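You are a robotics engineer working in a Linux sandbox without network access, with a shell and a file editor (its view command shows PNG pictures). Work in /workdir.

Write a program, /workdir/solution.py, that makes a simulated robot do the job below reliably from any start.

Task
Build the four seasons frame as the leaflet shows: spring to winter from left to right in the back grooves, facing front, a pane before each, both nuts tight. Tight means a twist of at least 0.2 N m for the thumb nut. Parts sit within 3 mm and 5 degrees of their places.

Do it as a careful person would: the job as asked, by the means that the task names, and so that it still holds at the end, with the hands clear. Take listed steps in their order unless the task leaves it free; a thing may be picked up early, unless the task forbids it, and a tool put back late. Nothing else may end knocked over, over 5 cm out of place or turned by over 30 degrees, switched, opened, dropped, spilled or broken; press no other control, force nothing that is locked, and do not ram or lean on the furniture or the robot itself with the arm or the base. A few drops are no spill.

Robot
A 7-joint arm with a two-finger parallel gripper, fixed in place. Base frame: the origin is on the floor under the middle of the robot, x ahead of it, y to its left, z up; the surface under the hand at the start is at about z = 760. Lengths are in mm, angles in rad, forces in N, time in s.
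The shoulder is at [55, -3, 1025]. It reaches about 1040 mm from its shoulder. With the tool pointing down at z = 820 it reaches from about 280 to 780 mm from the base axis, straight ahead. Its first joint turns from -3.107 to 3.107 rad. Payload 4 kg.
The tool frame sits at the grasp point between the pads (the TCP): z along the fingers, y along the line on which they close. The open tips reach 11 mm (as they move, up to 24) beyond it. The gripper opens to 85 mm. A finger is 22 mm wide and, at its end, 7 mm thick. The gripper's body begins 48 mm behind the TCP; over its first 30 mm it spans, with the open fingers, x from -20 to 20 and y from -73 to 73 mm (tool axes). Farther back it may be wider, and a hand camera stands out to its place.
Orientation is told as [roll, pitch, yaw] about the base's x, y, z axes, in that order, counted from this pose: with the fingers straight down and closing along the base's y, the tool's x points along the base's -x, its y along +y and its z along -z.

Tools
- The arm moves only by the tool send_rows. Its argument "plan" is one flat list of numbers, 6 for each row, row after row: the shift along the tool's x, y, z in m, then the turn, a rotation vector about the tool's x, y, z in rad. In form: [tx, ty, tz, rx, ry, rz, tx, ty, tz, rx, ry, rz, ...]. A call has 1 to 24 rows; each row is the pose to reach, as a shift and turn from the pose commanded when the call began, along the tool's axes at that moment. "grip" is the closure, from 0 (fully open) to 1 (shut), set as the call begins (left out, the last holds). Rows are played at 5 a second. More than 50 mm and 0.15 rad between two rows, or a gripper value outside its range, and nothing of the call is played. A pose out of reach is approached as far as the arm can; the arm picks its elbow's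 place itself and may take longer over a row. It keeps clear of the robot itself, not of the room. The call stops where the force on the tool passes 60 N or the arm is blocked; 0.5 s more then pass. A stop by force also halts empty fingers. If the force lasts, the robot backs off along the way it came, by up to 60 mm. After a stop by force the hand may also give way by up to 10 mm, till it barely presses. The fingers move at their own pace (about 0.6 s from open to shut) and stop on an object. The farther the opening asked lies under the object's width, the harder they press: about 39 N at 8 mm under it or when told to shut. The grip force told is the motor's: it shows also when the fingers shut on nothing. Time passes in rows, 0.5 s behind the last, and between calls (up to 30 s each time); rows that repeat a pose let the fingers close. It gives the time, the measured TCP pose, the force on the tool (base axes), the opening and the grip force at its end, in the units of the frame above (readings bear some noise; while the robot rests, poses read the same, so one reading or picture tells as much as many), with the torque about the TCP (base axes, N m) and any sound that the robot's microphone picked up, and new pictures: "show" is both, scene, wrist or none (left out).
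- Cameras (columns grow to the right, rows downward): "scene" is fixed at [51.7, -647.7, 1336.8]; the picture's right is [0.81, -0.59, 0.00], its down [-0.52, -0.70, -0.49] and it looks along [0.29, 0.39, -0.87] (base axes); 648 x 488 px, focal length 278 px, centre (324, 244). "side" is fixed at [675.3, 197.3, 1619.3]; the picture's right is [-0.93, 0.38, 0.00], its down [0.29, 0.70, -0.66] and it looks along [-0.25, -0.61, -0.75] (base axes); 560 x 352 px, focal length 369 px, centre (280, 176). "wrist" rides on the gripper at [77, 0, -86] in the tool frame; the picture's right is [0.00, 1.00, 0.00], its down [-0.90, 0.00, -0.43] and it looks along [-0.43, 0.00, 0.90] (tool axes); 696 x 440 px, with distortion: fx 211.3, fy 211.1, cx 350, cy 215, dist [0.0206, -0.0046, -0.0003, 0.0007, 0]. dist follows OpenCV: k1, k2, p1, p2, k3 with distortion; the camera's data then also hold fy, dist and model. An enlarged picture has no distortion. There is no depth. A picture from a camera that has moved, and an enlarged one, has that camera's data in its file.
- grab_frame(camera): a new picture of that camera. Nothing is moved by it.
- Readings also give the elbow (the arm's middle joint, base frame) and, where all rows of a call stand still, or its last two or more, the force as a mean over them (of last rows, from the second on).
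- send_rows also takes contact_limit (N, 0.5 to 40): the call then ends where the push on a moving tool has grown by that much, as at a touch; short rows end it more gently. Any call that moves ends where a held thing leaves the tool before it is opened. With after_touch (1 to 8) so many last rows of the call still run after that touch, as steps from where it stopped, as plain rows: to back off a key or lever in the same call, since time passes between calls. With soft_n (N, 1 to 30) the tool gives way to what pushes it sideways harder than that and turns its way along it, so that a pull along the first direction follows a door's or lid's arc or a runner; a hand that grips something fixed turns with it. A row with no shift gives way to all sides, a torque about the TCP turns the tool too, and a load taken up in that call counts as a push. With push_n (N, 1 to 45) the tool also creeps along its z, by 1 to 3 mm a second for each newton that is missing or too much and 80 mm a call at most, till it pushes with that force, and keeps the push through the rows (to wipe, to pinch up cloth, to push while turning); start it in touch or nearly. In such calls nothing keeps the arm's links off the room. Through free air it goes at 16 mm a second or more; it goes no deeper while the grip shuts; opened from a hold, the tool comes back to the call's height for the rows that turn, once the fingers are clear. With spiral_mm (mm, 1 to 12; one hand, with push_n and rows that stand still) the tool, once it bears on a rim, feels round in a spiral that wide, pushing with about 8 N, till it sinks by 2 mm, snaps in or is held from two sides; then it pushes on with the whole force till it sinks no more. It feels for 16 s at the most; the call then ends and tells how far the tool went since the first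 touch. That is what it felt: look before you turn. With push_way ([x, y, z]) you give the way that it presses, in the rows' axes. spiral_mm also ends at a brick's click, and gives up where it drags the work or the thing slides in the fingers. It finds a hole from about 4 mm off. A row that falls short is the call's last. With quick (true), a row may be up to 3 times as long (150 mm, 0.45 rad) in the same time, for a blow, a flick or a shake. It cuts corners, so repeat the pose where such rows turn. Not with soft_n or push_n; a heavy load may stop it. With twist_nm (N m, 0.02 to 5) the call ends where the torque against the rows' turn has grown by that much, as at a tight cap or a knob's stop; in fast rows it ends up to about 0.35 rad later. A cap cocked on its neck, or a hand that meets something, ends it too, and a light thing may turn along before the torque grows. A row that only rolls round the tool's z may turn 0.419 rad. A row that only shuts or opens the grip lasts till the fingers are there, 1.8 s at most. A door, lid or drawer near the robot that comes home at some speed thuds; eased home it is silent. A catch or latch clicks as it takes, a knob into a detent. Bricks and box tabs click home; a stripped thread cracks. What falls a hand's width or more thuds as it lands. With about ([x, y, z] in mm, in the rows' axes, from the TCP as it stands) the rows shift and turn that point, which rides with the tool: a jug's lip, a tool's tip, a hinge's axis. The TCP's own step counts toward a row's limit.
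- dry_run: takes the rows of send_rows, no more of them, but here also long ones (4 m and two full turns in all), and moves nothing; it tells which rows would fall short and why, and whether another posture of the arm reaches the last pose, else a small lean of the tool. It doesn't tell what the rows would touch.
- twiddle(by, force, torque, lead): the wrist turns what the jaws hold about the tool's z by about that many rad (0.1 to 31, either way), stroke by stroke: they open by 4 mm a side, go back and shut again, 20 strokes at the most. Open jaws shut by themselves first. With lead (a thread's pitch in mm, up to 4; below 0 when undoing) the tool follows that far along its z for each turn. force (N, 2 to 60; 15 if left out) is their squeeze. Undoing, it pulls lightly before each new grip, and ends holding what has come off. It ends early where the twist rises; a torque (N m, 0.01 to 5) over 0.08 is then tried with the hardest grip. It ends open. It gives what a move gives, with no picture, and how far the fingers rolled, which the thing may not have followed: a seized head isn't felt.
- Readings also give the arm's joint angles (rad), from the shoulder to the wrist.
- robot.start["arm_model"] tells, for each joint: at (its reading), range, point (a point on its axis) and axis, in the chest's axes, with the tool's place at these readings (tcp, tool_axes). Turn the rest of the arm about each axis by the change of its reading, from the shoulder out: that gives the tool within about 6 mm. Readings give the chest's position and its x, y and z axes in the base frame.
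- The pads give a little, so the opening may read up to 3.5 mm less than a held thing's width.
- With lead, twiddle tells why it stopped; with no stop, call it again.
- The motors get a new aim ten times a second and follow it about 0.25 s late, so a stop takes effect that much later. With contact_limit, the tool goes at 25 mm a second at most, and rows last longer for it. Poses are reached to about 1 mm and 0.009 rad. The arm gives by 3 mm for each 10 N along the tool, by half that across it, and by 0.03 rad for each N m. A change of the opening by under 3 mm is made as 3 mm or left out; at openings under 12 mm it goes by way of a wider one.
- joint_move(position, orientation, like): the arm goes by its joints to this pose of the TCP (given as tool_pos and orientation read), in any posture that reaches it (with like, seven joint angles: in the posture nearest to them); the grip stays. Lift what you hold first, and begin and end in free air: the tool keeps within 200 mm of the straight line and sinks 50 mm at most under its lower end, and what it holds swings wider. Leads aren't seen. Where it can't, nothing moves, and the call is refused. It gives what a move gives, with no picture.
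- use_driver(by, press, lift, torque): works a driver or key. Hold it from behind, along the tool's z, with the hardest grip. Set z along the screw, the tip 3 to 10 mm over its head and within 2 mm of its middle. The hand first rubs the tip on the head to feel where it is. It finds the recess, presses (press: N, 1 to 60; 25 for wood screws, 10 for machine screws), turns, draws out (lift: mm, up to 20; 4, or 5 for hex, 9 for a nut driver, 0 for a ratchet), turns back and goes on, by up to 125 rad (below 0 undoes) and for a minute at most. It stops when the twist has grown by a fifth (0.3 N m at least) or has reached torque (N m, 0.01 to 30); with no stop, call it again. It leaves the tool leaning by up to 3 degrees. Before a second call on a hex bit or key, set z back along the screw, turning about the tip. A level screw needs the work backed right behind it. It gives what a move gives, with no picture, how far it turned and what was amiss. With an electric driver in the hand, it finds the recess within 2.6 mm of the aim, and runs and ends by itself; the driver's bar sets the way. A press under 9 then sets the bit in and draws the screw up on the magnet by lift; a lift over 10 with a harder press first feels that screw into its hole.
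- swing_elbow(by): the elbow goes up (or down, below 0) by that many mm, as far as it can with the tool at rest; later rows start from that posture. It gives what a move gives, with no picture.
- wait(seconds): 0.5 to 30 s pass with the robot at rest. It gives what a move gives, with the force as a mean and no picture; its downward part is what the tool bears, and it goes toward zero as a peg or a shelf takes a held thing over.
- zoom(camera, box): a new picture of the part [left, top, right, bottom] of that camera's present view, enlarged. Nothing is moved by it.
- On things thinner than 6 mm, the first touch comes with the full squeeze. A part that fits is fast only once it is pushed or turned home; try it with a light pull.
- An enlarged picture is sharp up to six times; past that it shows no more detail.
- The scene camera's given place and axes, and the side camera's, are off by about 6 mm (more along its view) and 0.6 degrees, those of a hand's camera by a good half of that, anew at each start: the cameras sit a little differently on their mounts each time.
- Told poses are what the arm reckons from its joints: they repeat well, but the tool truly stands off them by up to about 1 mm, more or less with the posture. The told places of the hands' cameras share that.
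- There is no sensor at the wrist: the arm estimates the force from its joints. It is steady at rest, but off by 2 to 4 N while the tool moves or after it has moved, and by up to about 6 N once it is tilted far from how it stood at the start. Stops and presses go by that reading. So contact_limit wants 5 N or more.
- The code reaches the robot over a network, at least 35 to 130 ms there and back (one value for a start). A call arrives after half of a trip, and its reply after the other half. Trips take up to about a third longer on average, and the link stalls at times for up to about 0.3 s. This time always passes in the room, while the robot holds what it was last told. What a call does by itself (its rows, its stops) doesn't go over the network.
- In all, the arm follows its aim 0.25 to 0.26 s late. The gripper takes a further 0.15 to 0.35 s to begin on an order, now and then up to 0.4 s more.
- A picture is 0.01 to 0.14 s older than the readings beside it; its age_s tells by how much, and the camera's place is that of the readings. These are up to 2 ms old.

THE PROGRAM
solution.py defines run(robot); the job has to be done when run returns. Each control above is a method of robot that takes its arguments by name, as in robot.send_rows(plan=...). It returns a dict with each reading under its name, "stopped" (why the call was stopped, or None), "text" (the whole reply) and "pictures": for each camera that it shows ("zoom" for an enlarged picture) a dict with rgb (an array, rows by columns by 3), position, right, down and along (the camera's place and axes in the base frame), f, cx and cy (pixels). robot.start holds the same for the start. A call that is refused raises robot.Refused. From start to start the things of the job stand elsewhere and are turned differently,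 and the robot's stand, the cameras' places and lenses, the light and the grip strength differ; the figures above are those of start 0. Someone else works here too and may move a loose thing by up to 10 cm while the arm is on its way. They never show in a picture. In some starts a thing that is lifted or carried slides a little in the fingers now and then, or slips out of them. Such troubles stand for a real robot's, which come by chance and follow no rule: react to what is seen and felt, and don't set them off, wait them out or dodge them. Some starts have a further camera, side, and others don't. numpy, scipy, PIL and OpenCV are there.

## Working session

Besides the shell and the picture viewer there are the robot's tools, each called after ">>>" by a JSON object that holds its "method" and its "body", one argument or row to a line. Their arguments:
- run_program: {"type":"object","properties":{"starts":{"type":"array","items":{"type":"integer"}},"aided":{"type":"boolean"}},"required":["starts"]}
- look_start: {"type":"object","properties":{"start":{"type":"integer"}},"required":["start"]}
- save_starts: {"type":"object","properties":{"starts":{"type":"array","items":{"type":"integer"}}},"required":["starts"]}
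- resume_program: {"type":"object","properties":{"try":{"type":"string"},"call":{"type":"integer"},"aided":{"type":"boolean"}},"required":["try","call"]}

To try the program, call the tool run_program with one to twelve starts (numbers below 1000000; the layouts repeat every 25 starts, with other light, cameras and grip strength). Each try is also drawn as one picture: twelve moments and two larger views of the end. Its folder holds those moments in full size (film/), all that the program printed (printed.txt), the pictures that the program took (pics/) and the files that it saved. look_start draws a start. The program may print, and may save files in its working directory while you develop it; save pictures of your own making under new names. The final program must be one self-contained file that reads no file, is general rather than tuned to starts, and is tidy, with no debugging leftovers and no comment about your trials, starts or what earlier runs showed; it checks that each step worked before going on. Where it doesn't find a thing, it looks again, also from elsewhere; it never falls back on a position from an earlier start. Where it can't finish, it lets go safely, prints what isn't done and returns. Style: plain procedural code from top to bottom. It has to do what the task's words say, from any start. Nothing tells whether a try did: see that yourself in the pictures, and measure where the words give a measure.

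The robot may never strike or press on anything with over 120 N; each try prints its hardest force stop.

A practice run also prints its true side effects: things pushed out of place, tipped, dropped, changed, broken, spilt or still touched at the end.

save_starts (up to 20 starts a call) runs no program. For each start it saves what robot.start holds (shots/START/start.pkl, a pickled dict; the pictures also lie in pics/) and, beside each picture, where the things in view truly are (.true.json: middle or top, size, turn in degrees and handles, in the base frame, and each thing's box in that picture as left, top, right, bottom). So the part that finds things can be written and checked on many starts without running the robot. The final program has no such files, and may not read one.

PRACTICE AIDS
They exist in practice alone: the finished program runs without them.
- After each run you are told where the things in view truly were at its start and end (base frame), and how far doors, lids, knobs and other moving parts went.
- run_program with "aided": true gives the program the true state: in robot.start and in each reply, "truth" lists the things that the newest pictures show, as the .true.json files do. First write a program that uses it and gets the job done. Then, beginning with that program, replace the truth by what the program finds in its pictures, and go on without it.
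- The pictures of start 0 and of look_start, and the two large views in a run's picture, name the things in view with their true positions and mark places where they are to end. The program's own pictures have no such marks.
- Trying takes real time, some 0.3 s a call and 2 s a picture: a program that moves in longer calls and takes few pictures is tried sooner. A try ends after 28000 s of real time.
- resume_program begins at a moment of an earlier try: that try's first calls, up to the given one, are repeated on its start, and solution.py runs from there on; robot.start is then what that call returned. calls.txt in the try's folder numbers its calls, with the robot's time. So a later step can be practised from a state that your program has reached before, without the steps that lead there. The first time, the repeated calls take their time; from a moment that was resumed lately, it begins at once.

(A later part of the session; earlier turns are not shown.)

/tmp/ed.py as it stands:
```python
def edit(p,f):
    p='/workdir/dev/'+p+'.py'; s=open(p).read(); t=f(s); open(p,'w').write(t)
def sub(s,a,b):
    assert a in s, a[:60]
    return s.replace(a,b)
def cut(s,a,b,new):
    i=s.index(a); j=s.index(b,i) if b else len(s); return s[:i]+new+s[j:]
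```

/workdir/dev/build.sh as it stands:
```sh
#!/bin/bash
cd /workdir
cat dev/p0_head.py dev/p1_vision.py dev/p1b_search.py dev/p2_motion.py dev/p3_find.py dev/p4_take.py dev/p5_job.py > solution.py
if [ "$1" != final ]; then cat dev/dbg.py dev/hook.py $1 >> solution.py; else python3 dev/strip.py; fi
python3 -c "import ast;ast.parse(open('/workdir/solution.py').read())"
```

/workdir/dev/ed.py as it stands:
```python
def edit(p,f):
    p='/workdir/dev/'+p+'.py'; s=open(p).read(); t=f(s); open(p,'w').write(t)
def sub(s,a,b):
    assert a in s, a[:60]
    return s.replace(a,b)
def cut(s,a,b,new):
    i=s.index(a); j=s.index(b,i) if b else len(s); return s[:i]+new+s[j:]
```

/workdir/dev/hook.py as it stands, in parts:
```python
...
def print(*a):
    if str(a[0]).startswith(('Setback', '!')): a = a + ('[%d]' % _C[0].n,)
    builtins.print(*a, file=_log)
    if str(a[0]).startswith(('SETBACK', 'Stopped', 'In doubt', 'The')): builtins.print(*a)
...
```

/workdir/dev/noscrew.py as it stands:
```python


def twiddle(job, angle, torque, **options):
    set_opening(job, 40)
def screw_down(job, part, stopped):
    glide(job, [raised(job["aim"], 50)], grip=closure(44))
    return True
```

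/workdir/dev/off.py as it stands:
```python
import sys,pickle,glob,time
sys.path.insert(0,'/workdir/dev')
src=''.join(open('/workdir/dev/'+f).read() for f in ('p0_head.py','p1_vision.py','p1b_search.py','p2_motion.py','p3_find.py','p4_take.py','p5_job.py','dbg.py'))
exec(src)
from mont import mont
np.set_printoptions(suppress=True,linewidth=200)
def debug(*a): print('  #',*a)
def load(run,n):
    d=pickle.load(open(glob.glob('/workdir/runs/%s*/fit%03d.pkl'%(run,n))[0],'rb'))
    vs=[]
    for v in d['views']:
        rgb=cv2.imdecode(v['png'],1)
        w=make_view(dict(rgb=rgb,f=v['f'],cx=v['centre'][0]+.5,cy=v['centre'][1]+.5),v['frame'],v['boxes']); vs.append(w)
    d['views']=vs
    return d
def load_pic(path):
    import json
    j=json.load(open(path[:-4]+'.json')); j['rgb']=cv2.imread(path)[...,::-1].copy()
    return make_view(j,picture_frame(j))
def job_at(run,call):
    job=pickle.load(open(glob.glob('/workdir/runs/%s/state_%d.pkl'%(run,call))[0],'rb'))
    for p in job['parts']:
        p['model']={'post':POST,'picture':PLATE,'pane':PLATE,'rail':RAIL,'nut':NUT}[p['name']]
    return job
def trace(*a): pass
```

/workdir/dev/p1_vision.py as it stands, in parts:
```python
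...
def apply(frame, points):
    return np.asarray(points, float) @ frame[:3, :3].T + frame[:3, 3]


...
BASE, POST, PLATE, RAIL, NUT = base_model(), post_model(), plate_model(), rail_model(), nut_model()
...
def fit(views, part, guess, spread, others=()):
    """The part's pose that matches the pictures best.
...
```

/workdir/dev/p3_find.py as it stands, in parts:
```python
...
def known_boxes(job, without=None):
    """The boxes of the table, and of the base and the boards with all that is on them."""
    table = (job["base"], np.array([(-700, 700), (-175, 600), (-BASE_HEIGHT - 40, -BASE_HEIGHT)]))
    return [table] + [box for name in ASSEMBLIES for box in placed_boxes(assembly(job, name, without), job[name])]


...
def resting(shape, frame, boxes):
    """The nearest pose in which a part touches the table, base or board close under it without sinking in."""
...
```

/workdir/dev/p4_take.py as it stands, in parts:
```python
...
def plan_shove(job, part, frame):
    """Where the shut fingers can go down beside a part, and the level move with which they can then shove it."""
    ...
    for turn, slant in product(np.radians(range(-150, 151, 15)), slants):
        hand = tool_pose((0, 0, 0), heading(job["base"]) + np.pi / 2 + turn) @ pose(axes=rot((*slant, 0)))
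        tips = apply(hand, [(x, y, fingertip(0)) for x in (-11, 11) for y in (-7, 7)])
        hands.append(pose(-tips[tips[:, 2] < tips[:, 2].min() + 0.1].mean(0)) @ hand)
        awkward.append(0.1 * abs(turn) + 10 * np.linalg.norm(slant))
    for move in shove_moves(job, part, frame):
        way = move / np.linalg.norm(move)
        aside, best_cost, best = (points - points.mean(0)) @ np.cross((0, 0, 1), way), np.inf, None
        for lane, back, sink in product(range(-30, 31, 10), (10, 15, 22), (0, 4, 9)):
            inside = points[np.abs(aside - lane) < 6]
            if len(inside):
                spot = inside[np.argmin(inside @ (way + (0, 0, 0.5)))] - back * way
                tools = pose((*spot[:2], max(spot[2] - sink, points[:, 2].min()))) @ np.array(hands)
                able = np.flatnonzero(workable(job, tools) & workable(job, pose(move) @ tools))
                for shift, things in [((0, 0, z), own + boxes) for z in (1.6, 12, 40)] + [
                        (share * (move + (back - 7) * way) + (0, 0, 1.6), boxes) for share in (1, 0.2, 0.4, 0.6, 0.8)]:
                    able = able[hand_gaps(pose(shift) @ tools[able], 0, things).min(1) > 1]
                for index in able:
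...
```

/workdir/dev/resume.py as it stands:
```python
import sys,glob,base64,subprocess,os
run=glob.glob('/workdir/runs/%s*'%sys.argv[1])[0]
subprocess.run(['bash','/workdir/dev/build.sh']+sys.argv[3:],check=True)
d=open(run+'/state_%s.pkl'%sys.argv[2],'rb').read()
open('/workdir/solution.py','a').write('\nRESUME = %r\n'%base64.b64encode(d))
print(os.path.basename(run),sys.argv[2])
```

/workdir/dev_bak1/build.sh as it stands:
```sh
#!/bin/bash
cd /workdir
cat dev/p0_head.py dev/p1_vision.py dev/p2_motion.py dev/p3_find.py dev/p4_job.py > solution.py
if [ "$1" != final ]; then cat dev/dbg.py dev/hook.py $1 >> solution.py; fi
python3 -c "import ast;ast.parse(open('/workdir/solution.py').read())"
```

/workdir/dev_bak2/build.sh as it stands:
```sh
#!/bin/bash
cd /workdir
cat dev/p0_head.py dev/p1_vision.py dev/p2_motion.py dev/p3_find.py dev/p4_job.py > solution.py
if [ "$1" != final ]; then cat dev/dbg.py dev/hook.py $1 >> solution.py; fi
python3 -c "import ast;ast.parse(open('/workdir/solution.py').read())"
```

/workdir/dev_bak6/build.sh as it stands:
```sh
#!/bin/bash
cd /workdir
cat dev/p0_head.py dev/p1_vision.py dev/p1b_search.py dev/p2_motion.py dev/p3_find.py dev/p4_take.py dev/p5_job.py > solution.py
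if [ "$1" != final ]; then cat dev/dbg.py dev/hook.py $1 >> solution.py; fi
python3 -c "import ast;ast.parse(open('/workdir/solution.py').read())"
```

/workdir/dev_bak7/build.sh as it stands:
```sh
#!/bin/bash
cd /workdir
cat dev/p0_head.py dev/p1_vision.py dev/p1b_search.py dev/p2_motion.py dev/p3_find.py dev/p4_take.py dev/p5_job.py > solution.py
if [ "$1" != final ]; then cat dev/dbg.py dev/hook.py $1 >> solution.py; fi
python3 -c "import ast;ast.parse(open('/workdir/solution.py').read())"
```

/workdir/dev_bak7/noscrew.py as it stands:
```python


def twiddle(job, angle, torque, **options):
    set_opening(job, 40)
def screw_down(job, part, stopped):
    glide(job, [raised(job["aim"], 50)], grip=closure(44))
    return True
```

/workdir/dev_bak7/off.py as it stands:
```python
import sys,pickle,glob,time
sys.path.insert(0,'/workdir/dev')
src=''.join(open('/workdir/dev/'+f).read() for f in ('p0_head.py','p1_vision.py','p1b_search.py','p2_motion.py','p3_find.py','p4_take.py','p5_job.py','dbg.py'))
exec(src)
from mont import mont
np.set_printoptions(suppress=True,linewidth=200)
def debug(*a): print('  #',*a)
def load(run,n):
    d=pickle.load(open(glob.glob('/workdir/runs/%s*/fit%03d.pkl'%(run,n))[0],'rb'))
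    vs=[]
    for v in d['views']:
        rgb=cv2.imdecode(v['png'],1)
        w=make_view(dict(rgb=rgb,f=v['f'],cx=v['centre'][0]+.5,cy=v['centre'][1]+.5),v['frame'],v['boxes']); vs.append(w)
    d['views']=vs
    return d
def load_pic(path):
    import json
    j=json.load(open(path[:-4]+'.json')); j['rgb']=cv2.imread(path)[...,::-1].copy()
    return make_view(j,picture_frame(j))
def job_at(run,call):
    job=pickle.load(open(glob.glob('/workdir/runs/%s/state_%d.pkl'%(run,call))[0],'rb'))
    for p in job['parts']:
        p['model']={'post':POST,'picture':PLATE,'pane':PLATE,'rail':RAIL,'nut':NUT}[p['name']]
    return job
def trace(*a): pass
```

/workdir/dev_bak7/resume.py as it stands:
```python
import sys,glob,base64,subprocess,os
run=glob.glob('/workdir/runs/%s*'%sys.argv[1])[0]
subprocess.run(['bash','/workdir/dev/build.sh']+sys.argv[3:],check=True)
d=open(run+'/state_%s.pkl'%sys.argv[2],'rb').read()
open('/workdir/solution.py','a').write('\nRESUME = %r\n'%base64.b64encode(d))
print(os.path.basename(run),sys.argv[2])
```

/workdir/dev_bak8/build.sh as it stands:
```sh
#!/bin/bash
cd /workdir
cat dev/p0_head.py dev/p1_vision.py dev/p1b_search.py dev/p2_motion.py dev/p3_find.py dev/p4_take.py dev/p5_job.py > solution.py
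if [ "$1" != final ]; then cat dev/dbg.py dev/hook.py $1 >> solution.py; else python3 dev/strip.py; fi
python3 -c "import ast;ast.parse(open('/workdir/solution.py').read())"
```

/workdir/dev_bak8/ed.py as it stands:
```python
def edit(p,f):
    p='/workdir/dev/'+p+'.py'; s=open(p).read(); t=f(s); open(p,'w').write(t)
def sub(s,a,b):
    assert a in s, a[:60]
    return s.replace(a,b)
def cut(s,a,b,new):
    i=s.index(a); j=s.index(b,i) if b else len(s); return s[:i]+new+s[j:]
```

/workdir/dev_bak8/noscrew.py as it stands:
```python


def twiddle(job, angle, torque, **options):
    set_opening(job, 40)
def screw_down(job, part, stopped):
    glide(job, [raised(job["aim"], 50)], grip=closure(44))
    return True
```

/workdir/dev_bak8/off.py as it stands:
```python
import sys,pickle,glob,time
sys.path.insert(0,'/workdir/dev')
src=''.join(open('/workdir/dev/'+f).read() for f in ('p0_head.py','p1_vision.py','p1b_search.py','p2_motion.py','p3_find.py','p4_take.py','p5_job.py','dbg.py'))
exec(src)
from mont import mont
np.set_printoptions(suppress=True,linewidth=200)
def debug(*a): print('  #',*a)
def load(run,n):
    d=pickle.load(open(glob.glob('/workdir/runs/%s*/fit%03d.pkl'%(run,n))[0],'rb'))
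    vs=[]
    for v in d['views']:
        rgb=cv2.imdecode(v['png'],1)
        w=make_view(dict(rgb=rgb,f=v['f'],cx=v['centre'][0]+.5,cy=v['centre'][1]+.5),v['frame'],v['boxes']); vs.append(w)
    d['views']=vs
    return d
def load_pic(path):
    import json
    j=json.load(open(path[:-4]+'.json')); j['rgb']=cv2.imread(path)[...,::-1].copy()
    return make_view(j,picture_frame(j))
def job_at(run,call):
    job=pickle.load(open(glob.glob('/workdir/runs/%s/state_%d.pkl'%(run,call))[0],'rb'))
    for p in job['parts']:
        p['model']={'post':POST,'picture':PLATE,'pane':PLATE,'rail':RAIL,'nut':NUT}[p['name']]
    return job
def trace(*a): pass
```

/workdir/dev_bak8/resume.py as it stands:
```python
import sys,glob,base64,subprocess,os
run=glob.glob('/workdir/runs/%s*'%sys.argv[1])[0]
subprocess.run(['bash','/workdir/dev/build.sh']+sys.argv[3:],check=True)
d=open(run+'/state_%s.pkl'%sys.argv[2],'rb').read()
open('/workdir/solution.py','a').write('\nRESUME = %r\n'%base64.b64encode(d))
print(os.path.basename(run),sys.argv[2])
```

>>> {"method": "run_program", "body": {
  "starts": [340,341,342,343,344,345,346,347,348,349],
  "aided": true
}}

```text
start 340: the program ran to its end; ended at 863 s after 519 calls; force stops 0; side effects: none; picture: runs/039_start340/film.png
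truly, at the start (base frame, mm): frame post middle [248.0, -553.0, 821.0], turned -140.0 degrees; frame post middle [291.0, -605.0, 821.0], turned -140.0 degrees; frame post middle [335.0, -657.0, 821.0], turned -140.0 degrees; spring picture middle [617.0, -264.0, 811.0], turned -137.0 degrees; clear pane middle [599.0, -101.0, 811.0], turned -137.0 degrees; summer picture middle [528.0, -166.0, 811.0], turned -137.0 degrees; clear pane middle [643.0, -150.0, 811.0], turned -137.0 degrees; autumn picture middle [662.0, -312.0, 811.0], turned -137.0 degrees; clear pane middle [688.0, -199.0, 811.0], turned -137.0 degrees; winter picture middle [573.0, -215.0, 811.0], turned -137.0 degrees; clear pane middle [733.0, -247.0, 811.0], turned -137.0 degrees; top rail middle [182.0, -646.0, 781.0], turned -50.0 degrees; thumb nut middle [219.0, -461.0, 774.0], turned 67.0 degrees; thumb nut middle [162.0, -523.0, 774.0], turned -140.0 degrees; frame post board middle [224.0, -611.0, 772.0], turned -140.0 degrees
truly, at the end (base frame, mm): frame post middle [480.0, -355.0, 817.0], turned -134.0 degrees; frame post middle [435.0, -400.0, 817.0], turned -135.0 degrees; frame post middle [390.0, -445.0, 817.0], turned -135.0 degrees; spring picture middle [506.0, -336.0, 823.0], turned -134.0 degrees; clear pane middle [364.0, -464.0, 823.0], turned -137.0 degrees; summer picture middle [461.0, -381.0, 823.0], turned -135.0 degrees; autumn picture middle [416.0, -426.0, 823.0], turned -133.0 degrees; clear pane middle [454.0, -375.0, 823.0], turned -135.0 degrees; winter picture middle [371.0, -471.0, 823.0], turned -137.0 degrees; clear pane middle [499.0, -329.0, 823.0], turned -135.0 degrees; top rail middle [435.0, -400.0, 873.0], turned -135.0 degrees; thumb nut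 middle [526.0, -309.0, 890.0], turned -2.0 degrees; thumb nut middle [344.0, -491.0, 890.0], turned -157.0 degrees; frame base middle [435.0, -400.0, 824.0], turned -135.0 degrees; picture board middle [630.0, -207.0, 772.0], turned -138.0 degrees; milk jug middle [884.0, -382.0, 810.0], turned 145.0 degrees
The frame is built and both nuts are tight.

start 341: the program ran to its end; ended at 1330 s after 665 calls; force stops 0; side effects: none; picture: runs/039_start341/film.png
truly, at the start (base frame, mm): frame post middle [259.0, -542.0, 821.0], turned -136.0 degrees; frame post middle [307.0, -591.0, 821.0], turned -136.0 degrees; frame post middle [355.0, -639.0, 821.0], turned -136.0 degrees; spring picture middle [619.0, -253.0, 811.0], turned -134.0 degrees; clear pane middle [591.0, -92.0, 811.0], turned -134.0 degrees; summer picture middle [524.0, -161.0, 811.0], turned -134.0 degrees; clear pane middle [639.0, -138.0, 811.0], turned -134.0 degrees; autumn picture middle [667.0, -299.0, 811.0], turned -134.0 degrees; clear pane middle [686.0, -184.0, 811.0], turned -134.0 degrees; winter picture middle [572.0, -207.0, 811.0], turned -134.0 degrees; clear pane middle [733.0, -230.0, 811.0], turned -134.0 degrees; top rail middle [202.0, -640.0, 781.0], turned -46.0 degrees; thumb nut middle [223.0, -493.0, 774.0], turned -99.0 degrees; thumb nut middle [171.0, -519.0, 774.0], turned -136.0 degrees; frame base middle [435.0, -400.0, 824.0], turned -135.0 degrees; picture board middle [630.0, -196.0, 772.0], turned -134.0 degrees
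truly, at the end (base frame, mm): frame post middle [480.0, -355.0, 817.0], turned -135.0 degrees; frame post middle [435.0, -400.0, 817.0], turned -135.0 degrees; frame post middle [390.0, -445.0, 817.0], turned -134.0 degrees; spring picture middle [506.0, -336.0, 823.0], turned -135.0 degrees; clear pane middle [364.0, -464.0, 823.0], turned -136.0 degrees; summer picture middle [461.0, -381.0, 823.0], turned -135.0 degrees; clear pane middle [409.0, -420.0, 823.0], turned -136.0 degrees; autumn picture middle [416.0, -426.0, 823.0], turned -136.0 degrees; clear pane middle [454.0, -374.0, 823.0], turned -135.0 degrees; winter picture middle [370.0, -471.0, 823.0], turned -136.0 degrees; clear pane middle [499.0, -329.0, 823.0], turned -135.0 degrees; top rail middle [426.0, -338.0, 765.0], turned -135.0 degrees; thumb nut middle [223.0, -493.0, 774.0], turned -99.0 degrees; thumb nut middle [171.0, -519.0, 774.0], turned -136.0 degrees; frame base middle [435.0, -400.0, 824.0], turned -135.0 degrees; picture board middle [630.0, -197.0, 772.0], turned -134.0 degrees
Stopped: gave up on a rail

start 342: the program ran to its end; ended at 1167 s after 690 calls; force stops 0; side effects: none; picture: runs/039_start342/film.png
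truly, at the start (base frame, mm): frame post middle [243.0, -624.0, 821.0], turned -137.0 degrees; frame post middle [289.0, -674.0, 821.0], turned -137.0 degrees; frame post middle [335.0, -724.0, 821.0], turned -137.0 degrees; spring picture middle [620.0, -342.0, 811.0], turned -134.0 degrees; clear pane middle [593.0, -181.0, 811.0], turned -134.0 degrees; summer picture middle [525.0, -250.0, 811.0], turned -134.0 degrees; clear pane middle [640.0, -227.0, 811.0], turned -134.0 degrees; autumn picture middle [667.0, -388.0, 811.0], turned -134.0 degrees; clear pane middle [687.0, -274.0, 811.0], turned -134.0 degrees; winter picture middle [573.0, -296.0, 811.0], turned -134.0 degrees; clear pane middle [734.0, -320.0, 811.0], turned -134.0 degrees; top rail middle [182.0, -721.0, 781.0], turned -47.0 degrees; thumb nut middle [210.0, -566.0, 774.0], turned -160.0 degrees; thumb nut middle [155.0, -599.0, 774.0], turned -137.0 degrees; picture board middle [630.0, -285.0, 772.0], turned -134.0 degrees; frame base middle [435.0, -470.0, 824.0], turned -135.0 degrees
truly, at the end (base frame, mm): frame post middle [479.0, -426.0, 817.0], turned -135.0 degrees; frame post middle [435.0, -470.0, 817.0], turned -135.0 degrees; frame post middle [390.0, -515.0, 817.0], turned -135.0 degrees; spring picture middle [505.0, -407.0, 823.0], turned -135.0 degrees; clear pane middle [363.0, -535.0, 823.0], turned -135.0 degrees; summer picture middle [460.0, -451.0, 823.0], turned -135.0 degrees; clear pane middle [409.0, -489.0, 823.0], turned -135.0 degrees; autumn picture middle [416.0, -497.0, 823.0], turned -135.0 degrees; clear pane middle [453.0, -444.0, 823.0], turned -135.0 degrees; winter picture middle [371.0, -541.0, 823.0], turned -135.0 degrees; clear pane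 middle [497.0, -400.0, 823.0], turned -135.0 degrees; top rail middle [434.0, -470.0, 873.0], turned 45.0 degrees; thumb nut middle [525.0, -379.0, 890.0], turned 146.0 degrees; thumb nut middle [344.0, -562.0, 890.0], turned 168.0 degrees; frame base middle [434.0, -470.0, 824.0], turned -135.0 degrees; picture board middle [628.0, -283.0, 772.0], turned -134.0 degrees
The frame is built and both nuts are tight.

start 343: the program ran to its end; ended at 874 s after 532 calls; force stops 0; side effects: none; picture: runs/039_start343/film.png
truly, at the start (base frame, mm): frame post middle [110.0, -594.0, 821.0], turned -133.0 degrees; frame post middle [160.0, -640.0, 821.0], turned -133.0 degrees; frame post middle [210.0, -686.0, 821.0], turned -133.0 degrees; spring picture middle [513.0, -312.0, 811.0], turned -135.0 degrees; clear pane middle [488.0, -151.0, 811.0], turned -135.0 degrees; summer picture middle [420.0, -218.0, 811.0], turned -135.0 degrees; clear pane middle [535.0, -197.0, 811.0], turned -135.0 degrees; autumn picture middle [560.0, -359.0, 811.0], turned -135.0 degrees; clear pane middle [581.0, -244.0, 811.0], turned -135.0 degrees; winter picture middle [467.0, -265.0, 811.0], turned -135.0 degrees; clear pane middle [628.0, -291.0, 811.0], turned -135.0 degrees; top rail middle [58.0, -695.0, 781.0], turned -43.0 degrees; thumb nut middle [68.0, -507.0, 774.0], turned -31.0 degrees; thumb nut middle [21.0, -575.0, 774.0], turned -133.0 degrees; frame base middle [329.0, -435.0, 824.0], turned -135.0 degrees; frame post board middle [95.0, -655.0, 772.0], turned -133.0 degrees
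truly, at the end (base frame, mm): frame post middle [374.0, -390.0, 817.0], turned -136.0 degrees; frame post middle [329.0, -435.0, 817.0], turned -134.0 degrees; frame post middle [284.0, -480.0, 817.0], turned 45.0 degrees; spring picture middle [400.0, -371.0, 823.0], turned -134.0 degrees; clear pane middle [258.0, -499.0, 823.0], turned -135.0 degrees; summer picture middle [355.0, -416.0, 823.0], turned -135.0 degrees; clear pane middle [303.0, -454.0, 823.0], turned -134.0 degrees; autumn picture middle [310.0, -461.0, 823.0], turned -135.0 degrees; clear pane middle [348.0, -409.0, 823.0], turned -135.0 degrees; winter picture middle [265.0, -506.0, 823.0], turned -135.0 degrees; clear pane middle [393.0, -365.0, 823.0], turned -135.0 degrees; top rail middle [328.0, -435.0, 873.0], turned -135.0 degrees; thumb nut middle [420.0, -344.0, 890.0], turned -88.0 degrees; thumb nut middle [238.0, -526.0, 890.0], turned 83.0 degrees; frame base middle [329.0, -435.0, 824.0], turned -135.0 degrees; picture board middle [526.0, -256.0, 772.0], turned -135.0 degrees
The frame is built and both nuts are tight.

start 344: the program ran to its end; ended at 972 s after 584 calls; force stops 0; side effects: none; picture: runs/039_start344/film.png
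truly, at the start (base frame, mm): frame post middle [315.0, -580.0, 821.0], turned -124.0 degrees; frame post middle [372.0, -618.0, 821.0], turned -124.0 degrees; frame post middle [428.0, -656.0, 821.0], turned -124.0 degrees; spring picture middle [670.0, -248.0, 811.0], turned -139.0 degrees; clear pane middle [655.0, -86.0, 811.0], turned -139.0 degrees; summer picture middle [583.0, -149.0, 811.0], turned -139.0 degrees; clear pane middle [698.0, -135.0, 811.0], turned -139.0 degrees; autumn picture middle [713.0, -298.0, 811.0], turned -139.0 degrees; clear pane middle [742.0, -185.0, 811.0], turned -139.0 degrees; winter picture middle [626.0, -199.0, 811.0], turned -139.0 degrees; clear pane middle [785.0, -235.0, 811.0], turned -139.0 degrees; top rail middle [279.0, -688.0, 781.0], turned -34.0 degrees; thumb nut middle [266.0, -429.0, 766.0], turned 68.0 degrees; thumb nut middle [224.0, -576.0, 774.0], turned -124.0 degrees; picture board middle [685.0, -193.0, 772.0], turned -139.0 degrees
truly, at the end (base frame, mm): frame post middle [550.0, -355.0, 817.0], turned 44.0 degrees; frame post middle [506.0, -400.0, 817.0], turned -135.0 degrees; frame post middle [461.0, -444.0, 817.0], turned 45.0 degrees; spring picture middle [576.0, -336.0, 823.0], turned -134.0 degrees; clear pane middle [434.0, -464.0, 823.0], turned -135.0 degrees; summer picture middle [531.0, -381.0, 823.0], turned -135.0 degrees; clear pane middle [480.0, -419.0, 823.0], turned -135.0 degrees; autumn picture middle [486.0, -426.0, 823.0], turned -135.0 degrees; clear pane middle [524.0, -374.0, 823.0], turned -135.0 degrees; winter picture middle [442.0, -471.0, 823.0], turned -135.0 degrees; clear pane middle [570.0, -329.0, 823.0], turned -135.0 degrees; top rail middle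 [506.0, -400.0, 873.0], turned -135.0 degrees; thumb nut middle [415.0, -491.0, 890.0], turned -10.0 degrees; thumb nut middle [597.0, -308.0, 890.0], turned 153.0 degrees; frame base middle [506.0, -400.0, 824.0], turned -135.0 degrees; picture board middle [685.0, -193.0, 772.0], turned -139.0 degrees
The frame is built and both nuts are tight.

start 345: the program ran to its end; ended at 1050 s after 624 calls; force stops 0; side effects: none; picture: runs/039_start345/film.png
truly, at the start (base frame, mm): frame post middle [329.0, -461.0, 821.0], turned -131.0 degrees; frame post middle [380.0, -506.0, 821.0], turned -131.0 degrees; frame post middle [431.0, -551.0, 821.0], turned -131.0 degrees; spring picture middle [698.0, -205.0, 811.0], turned -135.0 degrees; clear pane middle [672.0, -44.0, 811.0], turned -135.0 degrees; summer picture middle [605.0, -112.0, 811.0], turned -135.0 degrees; clear pane middle [719.0, -91.0, 811.0], turned -135.0 degrees; autumn picture middle [745.0, -252.0, 811.0], turned -135.0 degrees; clear pane middle [766.0, -137.0, 811.0], turned -135.0 degrees; winter picture middle [651.0, -159.0, 811.0], turned -135.0 degrees; clear pane middle [813.0, -184.0, 811.0], turned -135.0 degrees; top rail middle [279.0, -563.0, 781.0], turned -41.0 degrees; thumb nut middle [269.0, -405.0, 774.0], turned -146.0 degrees; thumb nut middle [240.0, -445.0, 774.0], turned -131.0 degrees; frame base middle [506.0, -329.0, 824.0], turned -135.0 degrees; picture board middle [709.0, -149.0, 772.0], turned -135.0 degrees
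truly, at the end (base frame, mm): frame post middle [550.0, -284.0, 817.0], turned -135.0 degrees; frame post middle [506.0, -329.0, 817.0], turned -134.0 degrees; frame post middle [461.0, -374.0, 817.0], turned -135.0 degrees; spring picture middle [577.0, -265.0, 823.0], turned -135.0 degrees; clear pane middle [434.0, -393.0, 823.0], turned -135.0 degrees; summer picture middle [531.0, -309.0, 823.0], turned -135.0 degrees; clear pane middle [480.0, -348.0, 823.0], turned -135.0 degrees; autumn picture middle [487.0, -354.0, 823.0], turned -135.0 degrees; clear pane middle [525.0, -303.0, 823.0], turned -135.0 degrees; winter picture middle [442.0, -400.0, 823.0], turned -135.0 degrees; clear pane middle [568.0, -258.0, 823.0], turned -135.0 degrees; top rail middle [505.0, -329.0, 873.0], turned -135.0 degrees; thumb nut middle [596.0, -238.0, 890.0], turned 145.0 degrees; thumb nut middle [414.0, -420.0, 890.0], turned 153.0 degrees; frame base middle [505.0, -329.0, 824.0], turned -135.0 degrees; picture board middle [710.0, -150.0, 772.0], turned -135.0 degrees
The frame is built and both nuts are tight.

start 346: the program ran to its end; ended at 1011 s after 600 calls; force stops 0; side effects: none; picture: runs/039_start346/film.png
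truly, at the start (base frame, mm): frame post middle [187.0, -619.0, 821.0], turned -132.0 degrees; frame post middle [238.0, -665.0, 821.0], turned -132.0 degrees; frame post middle [289.0, -710.0, 821.0], turned -132.0 degrees; spring picture middle [526.0, -317.0, 811.0], turned -136.0 degrees; clear pane middle [504.0, -155.0, 811.0], turned -136.0 degrees; summer picture middle [435.0, -222.0, 811.0], turned -136.0 degrees; clear pane middle [550.0, -203.0, 811.0], turned -136.0 degrees; autumn picture middle [572.0, -365.0, 811.0], turned -136.0 degrees; clear pane middle [595.0, -250.0, 811.0], turned -136.0 degrees; winter picture middle [481.0, -270.0, 811.0], turned -136.0 degrees; clear pane middle [641.0, -298.0, 811.0], turned -136.0 degrees; top rail middle [137.0, -721.0, 781.0], turned -42.0 degrees; thumb nut middle [139.0, -556.0, 774.0], turned -132.0 degrees; thumb nut middle [79.0, -604.0, 774.0], turned -46.0 degrees; frame base middle [364.0, -470.0, 824.0], turned -135.0 degrees
truly, at the end (base frame, mm): frame post middle [409.0, -426.0, 817.0], turned -135.0 degrees; frame post middle [364.0, -470.0, 817.0], turned -135.0 degrees; frame post middle [320.0, -515.0, 817.0], turned 45.0 degrees; spring picture middle [435.0, -407.0, 823.0], turned -135.0 degrees; clear pane middle [293.0, -534.0, 823.0], turned -137.0 degrees; summer picture middle [391.0, -451.0, 823.0], turned -135.0 degrees; clear pane middle [339.0, -490.0, 823.0], turned -135.0 degrees; autumn picture middle [345.0, -495.0, 823.0], turned -135.0 degrees; clear pane middle [384.0, -445.0, 823.0], turned -135.0 degrees; winter picture middle [300.0, -541.0, 823.0], turned -136.0 degrees; clear pane middle [429.0, -400.0, 823.0], turned -134.0 degrees; top rail middle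 [365.0, -470.0, 873.0], turned -135.0 degrees; thumb nut middle [456.0, -379.0, 890.0], turned 169.0 degrees; thumb nut middle [273.0, -561.0, 890.0], turned -99.0 degrees; frame base middle [364.0, -470.0, 824.0], turned -135.0 degrees; picture board middle [538.0, -260.0, 772.0], turned -136.0 degrees
The frame is built and both nuts are tight.

start 347: the program ran to its end; ended at 824 s after 502 calls; force stops 0; side effects: none; picture: runs/039_start347/film.png
truly, at the start (base frame, mm): frame post middle [332.0, -469.0, 821.0], turned -132.0 degrees; frame post middle [383.0, -514.0, 821.0], turned -132.0 degrees; frame post middle [433.0, -560.0, 821.0], turned -132.0 degrees; spring picture middle [694.0, -209.0, 811.0], turned -137.0 degrees; clear pane middle [675.0, -47.0, 811.0], turned -137.0 degrees; summer picture middle [604.0, -112.0, 811.0], turned -137.0 degrees; clear pane middle [720.0, -95.0, 811.0], turned -137.0 degrees; autumn picture middle [739.0, -257.0, 811.0], turned -137.0 degrees; clear pane middle [764.0, -143.0, 811.0], turned -137.0 degrees; winter picture middle [649.0, -160.0, 811.0], turned -137.0 degrees; clear pane middle [809.0, -192.0, 811.0], turned -137.0 degrees; top rail middle [281.0, -572.0, 781.0], turned -42.0 degrees; thumb nut middle [283.0, -406.0, 774.0], turned -132.0 degrees; thumb nut middle [242.0, -453.0, 774.0], turned -132.0 degrees; frame base middle [506.0, -329.0, 824.0], turned -135.0 degrees; picture board middle [707.0, -153.0, 772.0], turned -137.0 degrees
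truly, at the end (base frame, mm): frame post middle [550.0, -284.0, 817.0], turned -135.0 degrees; frame post middle [506.0, -329.0, 817.0], turned -135.0 degrees; frame post middle [461.0, -374.0, 817.0], turned -135.0 degrees; spring picture middle [577.0, -265.0, 823.0], turned -135.0 degrees; clear pane middle [435.0, -393.0, 823.0], turned -135.0 degrees; summer picture middle [531.0, -309.0, 823.0], turned -135.0 degrees; clear pane middle [480.0, -348.0, 823.0], turned -135.0 degrees; autumn picture middle [487.0, -355.0, 823.0], turned -135.0 degrees; clear pane middle [525.0, -304.0, 823.0], turned -134.0 degrees; winter picture middle [442.0, -400.0, 823.0], turned -135.0 degrees; clear pane middle [569.0, -259.0, 823.0], turned -135.0 degrees; top rail middle [506.0, -329.0, 873.0], turned -135.0 degrees; thumb nut middle [597.0, -238.0, 890.0], turned -95.0 degrees; thumb nut middle [415.0, -420.0, 890.0], turned 154.0 degrees; frame base middle [506.0, -329.0, 824.0], turned -135.0 degrees; picture board middle [706.0, -151.0, 772.0], turned -137.0 degrees
The frame is built and both nuts are tight.

start 348: the program ran to its end; ended at 629 s after 418 calls; force stops 0; side effects: none; picture: runs/039_start348/film.png
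truly, at the start (base frame, mm): frame post middle [285.0, -449.0, 821.0], turned -137.0 degrees; frame post middle [331.0, -499.0, 821.0], turned -137.0 degrees; frame post middle [377.0, -549.0, 821.0], turned -137.0 degrees; spring picture middle [657.0, -176.0, 811.0], turned -134.0 degrees; clear pane middle [629.0, -15.0, 811.0], turned -134.0 degrees; summer picture middle [562.0, -84.0, 811.0], turned -134.0 degrees; clear pane middle [676.0, -61.0, 811.0], turned -134.0 degrees; autumn picture middle [705.0, -222.0, 811.0], turned -134.0 degrees; clear pane middle [724.0, -107.0, 811.0], turned -134.0 degrees; winter picture middle [610.0, -130.0, 811.0], turned -134.0 degrees; clear pane middle [771.0, -153.0, 811.0], turned -134.0 degrees; top rail middle [224.0, -545.0, 781.0], turned -47.0 degrees; thumb nut middle [239.0, -361.0, 774.0], turned -138.0 degrees; thumb nut middle [209.0, -409.0, 774.0], turned 23.0 degrees; frame base middle [470.0, -294.0, 824.0], turned -135.0 degrees; frame post board middle [265.0, -508.0, 772.0], turned -137.0 degrees
truly, at the end (base frame, mm): frame post middle [515.0, -249.0, 817.0], turned -136.0 degrees; frame post middle [471.0, -294.0, 817.0], turned -136.0 degrees; frame post middle [425.0, -338.0, 817.0], turned -134.0 degrees; spring picture middle [542.0, -230.0, 823.0], turned -135.0 degrees; clear pane middle [399.0, -357.0, 823.0], turned -135.0 degrees; summer picture middle [497.0, -275.0, 823.0], turned -135.0 degrees; clear pane middle [445.0, -313.0, 823.0], turned -136.0 degrees; autumn picture middle [451.0, -320.0, 823.0], turned -135.0 degrees; clear pane middle [490.0, -268.0, 823.0], turned -134.0 degrees; winter picture middle [406.0, -364.0, 823.0], turned -135.0 degrees; clear pane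 middle [534.0, -224.0, 823.0], turned -136.0 degrees; top rail middle [471.0, -294.0, 873.0], turned -135.0 degrees; thumb nut middle [562.0, -203.0, 890.0], turned 148.0 degrees; thumb nut middle [379.0, -385.0, 890.0], turned -50.0 degrees; frame base middle [470.0, -294.0, 824.0], turned -135.0 degrees; picture board middle [668.0, -119.0, 772.0], turned -134.0 degrees
The frame is built and both nuts are tight.

start 349: the program ran to its end; ended at 895 s after 552 calls; force stops 0; side effects: none; picture: runs/039_start349/film.png
truly, at the start (base frame, mm): frame post middle [334.0, -526.0, 821.0], turned -137.0 degrees; frame post middle [381.0, -575.0, 821.0], turned -137.0 degrees; frame post middle [427.0, -625.0, 821.0], turned -137.0 degrees; spring picture middle [673.0, -255.0, 811.0], turned -139.0 degrees; clear pane middle [659.0, -92.0, 811.0], turned -139.0 degrees; summer picture middle [586.0, -155.0, 811.0], turned -139.0 degrees; clear pane middle [702.0, -142.0, 811.0], turned -139.0 degrees; autumn picture middle [717.0, -304.0, 811.0], turned -139.0 degrees; clear pane middle [746.0, -191.0, 811.0], turned -139.0 degrees; winter picture middle [630.0, -205.0, 811.0], turned -139.0 degrees; clear pane middle [789.0, -241.0, 811.0], turned -139.0 degrees; top rail middle [274.0, -623.0, 781.0], turned -47.0 degrees; thumb nut middle [291.0, -479.0, 774.0], turned 177.0 degrees; thumb nut middle [247.0, -501.0, 774.0], turned -137.0 degrees; frame base middle [506.0, -400.0, 824.0], turned -135.0 degrees; frame post board middle [315.0, -585.0, 772.0], turned -137.0 degrees
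truly, at the end (base frame, mm): frame post middle [551.0, -355.0, 817.0], turned -136.0 degrees; frame post middle [506.0, -399.0, 817.0], turned -135.0 degrees; frame post middle [461.0, -445.0, 817.0], turned -135.0 degrees; spring picture middle [577.0, -335.0, 823.0], turned -135.0 degrees; clear pane middle [435.0, -464.0, 823.0], turned -135.0 degrees; summer picture middle [532.0, -381.0, 823.0], turned -135.0 degrees; clear pane middle [479.0, -419.0, 823.0], turned -135.0 degrees; autumn picture middle [487.0, -425.0, 823.0], turned -135.0 degrees; clear pane middle [525.0, -373.0, 823.0], turned -135.0 degrees; winter picture middle [441.0, -471.0, 823.0], turned -136.0 degrees; clear pane middle [570.0, -329.0, 823.0], turned -135.0 degrees; top rail middle [505.0, -399.0, 873.0], turned 45.0 degrees; thumb nut middle [597.0, -308.0, 890.0], turned 124.0 degrees; thumb nut middle [415.0, -491.0, 890.0], turned 152.0 degrees; frame base middle [506.0, -399.0, 824.0], turned -135.0 degrees; picture board middle [688.0, -199.0, 772.0], turned -139.0 degrees
The frame is built and both nuts are tight.
```

```bash
cd /workdir && bash dev/build.sh final >/dev/null; python3 - <<'EOF'
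import re,glob
L=open('runs/039_start341/log.txt').read().splitlines()
a=[i for i,l in enumerate(L) if '! drop 11' in l][0]
k=0
for l in L[a:]:
    if re.search('found|Setback|drop|regrasp|pinch|drag|missed|# best',l):
        print(' '.join(l.replace('array','').split())[:150]); k+=1
        if k>26: break
for d in sorted(glob.glob('runs/039_*')):
    L=open(d+'/log.txt').read().splitlines()
    print(d[-3:], sum('checkpoint' in l and l.endswith('bbbbbbbbbbblss') for l in L), end='; ')
EOF
```

```text
! drop 11 rail 0.7 [421]
Setback: a rail slipped out of the fingers [423]
# best 0.72 304 112.6
# found rail ('top rail', ([0.3, 0.3, 0. ]), -135.0, 132)
# drag [[0.2, 0.4, -0.9], [-119.4, -29.9, 27.4]] [ 29. -17. 0.]
dragged t=728 [-0.6 32.5 0.2 -0.1 0.2 0.4] F [0.8, 0.9, 1.9] w 0.0
# best 0.48 221 24.8
# found rail ('top rail', ([ 0.1, -0.6, -0.6]), -135.0, 180)
# drag [[0.0, 0.0, -1.0], [144.2, -63.1, 4.3]] [-30. 0. 0.]
dragged t=797 [-21.4 21.5 -0.3 -0.2 -0.2 0. ] F [-0.1, 0.5, 0.9] w 0.0
# best 0.52 230 32.4
# found rail None
# drag [[0.0, 0.0, -1.0], [-200.6, -62.5, 14.3]] [30. 0. 0.]
dragged t=846 [ 0.4 30.3 -0. -0. 0.1 0.1] F [0.3, 1.4, 0.5] w 0.0
# best 0.55 223 36.8
# found rail None
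Setback: a rail lies where the hand can't get at it [500]
# best 0.56 225 40.5
# found rail None
Setback: a rail lies where the hand can't get at it [515]
# best 0.5 231 29.5
# found rail None
# drag [[0.0, 0.0, -1.0], [-200.5, -62.7, 14.2]] [30. 0. 0.]
dragged t=982 [ 0.3 30.1 -0.2 0.1 0.1 0.3] F [1.9, 0.5, 0.2] w 0.0
# best 0.48 225 25.5
# found rail None
# drag [[0.0, 0.0, -1.0], [-200.6, -62.4, 14.3]] [30. -0. 0.]
340 2; 341 14; 342 3; 343 1; 344 1; 345 3; 346 2; 347 1; 348 1; 349 2; 
```

```bash
cd /workdir && python3 - <<'EOF'
exec(open('/workdir/dev/ed.py').read())
edit('p4_take', lambda s: sub(s, '''        for lane, back, sink in product(range(-30, 31, 10), (10, 15, 22), (0, 4, 9)):
''', '''        lanes = [*range(-30, 31, 10), *(aside.min() + (4, 12, 18)), *(aside.max() - (4, 12, 18))]
        for lane, back, sink in product(lanes, (10, 15, 22), (0, 4, 9)):
'''))
EOF
cat > dev/t25.py <<'EOF'
exec(open('/workdir/dev/off.py').read())
cs = [int(l.split()[3]) for l in open('runs/039_start341/log.txt') if 'checkpoint' in l and l.strip().endswith('bbbbbbbbbbblss')]
import re
L = open('runs/039_start341/log.txt').read().splitlines()
a=[i for i,l in enumerate(L) if '! drop 11' in l][0]
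ns = [int(re.search(r'fit(\d+)', l).group(1)) for l in L[a:] if ' match_loose ' in l]
for c, n in list(zip(cs, ns[1:]))[:3]:
    job = job_at('039_start341', c); part = job['parts'][11]
    frame = resting(RAIL, load('039_start341', n)['frame'], known_boxes(job))
    t = time.process_time()
    try:
        tool, move = plan_shove(job, part, frame)
        print(apply(inv(job['base']) @ frame, (0, 0, 5)).round(), (inv(job['base']) @ tool)[:3, 2:].T.round(1).tolist(), (job['base'][:3, :3].T @ move).round(), '%.1fs' % (time.process_time() - t))
    except Setback as e: print(e)
print(apply(inv(job['base']) @ job['plate board'], [(100, -140, 0), (100, 140, 0)]).round(), apply(inv(job['base']) @ job['post board'], [(-100, -150, 0), (-100, 150, 0)]).round(), cs[:3])
EOF
python3 dev/t25.py
```

```text
[-18. -49. -14.] [[0.1, 0.3, -1.0], [-169.2, -24.6, 5.3]] [ 37. -65.   0.] 2.0s
[-38. -48. -14.] [[0.2, -0.1, -1.0], [-164.7, -14.2, 6.3]] [ -0. -45.   0.] 7.1s
[-38. -49. -15.] [[0.2, -0.1, -1.0], [-164.0, -12.9, 6.3]] [ -0. -45.   0.] 7.2s
[[-179. -145.  -12.]
 [-184.  135.  -12.]] [[ 179. -143.  -12.]
 [ 182.  156.  -12.]] [426, 445, 467]
```

```bash
cd /workdir && python3 dev/resume.py 039_start341 467 dev/noscrew.py
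```

```text
039_start341 467
```

>>> {"method": "resume_program", "body": {
  "try": "039_start341",
  "call": 467,
  "aided": true
}}

```text
start 341: the program ran to its end; ended at 1052 s after 151 calls; force stops 0; side effects: none; picture: runs/040_start341/film.png
truly, at the start (base frame, mm): frame post middle [259.0, -542.0, 821.0], turned -136.0 degrees; frame post middle [307.0, -591.0, 821.0], turned -136.0 degrees; frame post middle [355.0, -639.0, 821.0], turned -136.0 degrees; spring picture middle [619.0, -253.0, 811.0], turned -134.0 degrees; clear pane middle [591.0, -92.0, 811.0], turned -134.0 degrees; summer picture middle [524.0, -161.0, 811.0], turned -134.0 degrees; clear pane middle [639.0, -138.0, 811.0], turned -134.0 degrees; autumn picture middle [667.0, -299.0, 811.0], turned -134.0 degrees; clear pane middle [686.0, -184.0, 811.0], turned -134.0 degrees; winter picture middle [572.0, -207.0, 811.0], turned -134.0 degrees; clear pane middle [733.0, -230.0, 811.0], turned -134.0 degrees; top rail middle [202.0, -640.0, 781.0], turned -46.0 degrees; thumb nut middle [223.0, -493.0, 774.0], turned -99.0 degrees; thumb nut middle [171.0, -519.0, 774.0], turned -136.0 degrees; frame base middle [435.0, -400.0, 824.0], turned -135.0 degrees; picture board middle [630.0, -196.0, 772.0], turned -134.0 degrees
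truly, at the end (base frame, mm): frame post middle [480.0, -355.0, 817.0], turned -135.0 degrees; frame post middle [435.0, -400.0, 817.0], turned -134.0 degrees; frame post middle [390.0, -445.0, 817.0], turned -134.0 degrees; spring picture middle [506.0, -336.0, 823.0], turned -135.0 degrees; clear pane middle [364.0, -465.0, 823.0], turned -135.0 degrees; summer picture middle [460.0, -380.0, 823.0], turned -135.0 degrees; clear pane middle [409.0, -420.0, 823.0], turned -135.0 degrees; autumn picture middle [416.0, -426.0, 823.0], turned -136.0 degrees; clear pane middle [454.0, -374.0, 823.0], turned -135.0 degrees; winter picture middle [371.0, -471.0, 823.0], turned -135.0 degrees; clear pane middle [499.0, -329.0, 823.0], turned -135.0 degrees; top rail middle [436.0, -400.0, 873.0], turned -135.0 degrees; thumb nut middle [526.0, -309.0, 890.0], turned -171.0 degrees; thumb nut middle [344.0, -491.0, 890.0], turned 159.0 degrees; frame base middle [435.0, -400.0, 824.0], turned -135.0 degrees
```

```bash
cd /workdir && bash dev/build.sh final | grep -v "{'y'}"; grep "seated" runs/040_start341/log.txt | cut -c1-170; n=$(grep " match_loose " runs/039_start341/log.txt | tail -1 | sed 's/ *fit0*\([0-9]*\).*/\1/'); python3 - <<EOF
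exec(open('/workdir/dev/off.py').read())
d = load('039_start341', $n)
cv2.imwrite('/tmp/rail_under.png', d['views'][2]['rgb'][..., ::-1])
EOF
```

```text
unused top-level: []
lines 2006 longest 120 over 120: 0
  fit467 looks_seated q=1.00 n=31 [ 436.1 -399.8  865.2] yaw -135.1 lean 0.1 d [-0.3  0.5 -2.8 -0.   0.1 -0. ]
  # seated [-0.338  0.523 -2.848 -0.     0.002 -0.   ] ('top rail', array([-0.1,  0.6,  0. ]), -135.0, 180) 
```

View /tmp/rail_under.png

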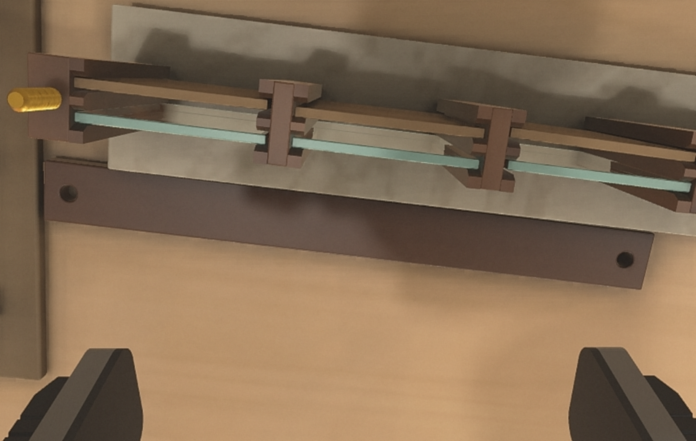

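```bash
cd /workdir && wc -l solution.py && ls runs | tail -15 && grep -n "def at_seat" -A22 solution.py && grep -n "def looks_seated" -A40 solution.py
```

```text
2006 solution.py
036_start1019
036_start1023
037_start1023
038_start1023
039_start340
039_start341
039_start342
039_start343
039_start344
039_start345
039_start346
039_start347
039_start348
039_start349
040_start341
1782:def at_seat(job, part, frame):
1783-    """Whether a part with this pose is in its seat."""
1784-    twins = part["model"]["twins"][:{"picture": 1, "post": 2}.get(part["name"], 4)]
1785-    misses = [difference(job["base"] @ part["seat"], frame @ twin) for twin in twins]
1786-    return any(np.abs(miss[:3]).max() < 2.4 and np.abs(miss[3:]).max() < 0.06 for miss in misses)
1787-
1788-
1789-def looks_seated(job, part):
1790-    """Looks at a part's seat and tells whether the part is in it."""
1791-    base, spread = job["base"], (1, 1, 3, 0.01, 0.01, 0.01)
1792-    if part["model"] is PLATE:
1793-        travel(job, camera_pose(job, apply(base, (part["seat"][0, 3] + 30, -90, 250)), heading(base)))
1794-    elif part["model"] is RAIL:
1795-        travel(job, camera_pose(job, apply(base, (0, -8, 290)), heading(base) + np.pi / 2, 0.4))
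1796-        spread = (1.5, 2, 6, 0.01, 0.05, 0.012)
1797-    frame, boxes = base @ part["seat"], known_boxes(job, part)
1798-    view = look(job, corners(part["model"], frame))
1799-    found = fit([view], part["model"], frame, spread, boxes)
1800-    if part["name"] == "picture" and likeness(part, [view], frame, boxes) < 0.5:
1801-        return False
1802-    return found["quality"] > 0.35 and at_seat(job, part, found["frame"])
1803-
1804-
1789:def looks_seated(job, part):
1790-    """Looks at a part's seat and tells whether the part is in it."""
1791-    base, spread = job["base"], (1, 1, 3, 0.01, 0.01, 0.01)
1792-    if part["model"] is PLATE:
1793-        travel(job, camera_pose(job, apply(base, (part["seat"][0, 3] + 30, -90, 250)), heading(base)))
1794-    elif part["model"] is RAIL:
1795-        travel(job, camera_pose(job, apply(base, (0, -8, 290)), heading(base) + np.pi / 2, 0.4))
1796-        spread = (1.5, 2, 6, 0.01, 0.05, 0.012)
1797-    frame, boxes = base @ part["seat"], known_boxes(job, part)
1798-    view = look(job, corners(part["model"], frame))
1799-    found = fit([view], part["model"], frame, spread, boxes)
1800-    if part["name"] == "picture" and likeness(part, [view], frame, boxes) < 0.5:
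1801-        return False
1802-    return found["quality"] > 0.35 and at_seat(job, part, found["frame"])
1803-
1804-
1805-def fit_part(job, part):
1806-    """One attempt at a post, picture, pane or the rail, wherever it is. Tells whether it is now in its seat."""
1807-    if part["seat"] is None:
1808-        read_seasons(job)
1809-    frame = sight_stored(job, part) if part["state"] == "stored" else find_loose(job, part)
1810-    for other in [part] if part["name"] == "picture" else job["parts"]:
1811-        if other["name"] == part["name"] and other["state"] != "built" and at_seat(job, other, frame):
1812-            part["seat"], other["seat"] = other["seat"], part["seat"]
1813-            return True
1814-    if part["name"] != "picture" and abs(wrap(heading(frame) - bearing(frame))) > 2.5:
1815-        frame = frame @ part["model"]["twins"][1]
1816-    grasp = usual_grasp(job, part, frame) if len(part["tried"]) < 2 else None
1817-    if grasp is None:
1818-        make_handy(job, part, frame)
1819-        return False
1820-    take(job, part, frame, grasp, USUAL_GRIPS[part["name"]][1])
1821-    if part["name"] == "post":
1822-        insert_post(job, part)
1823-    elif part["name"] == "rail":
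1824-        lay_rail(job, part)
1825-    else:
1826-        insert_plate(job, part, np.eye(4), 0.6)
1827-    return looks_seated(job, part)
1828-
1829-
```

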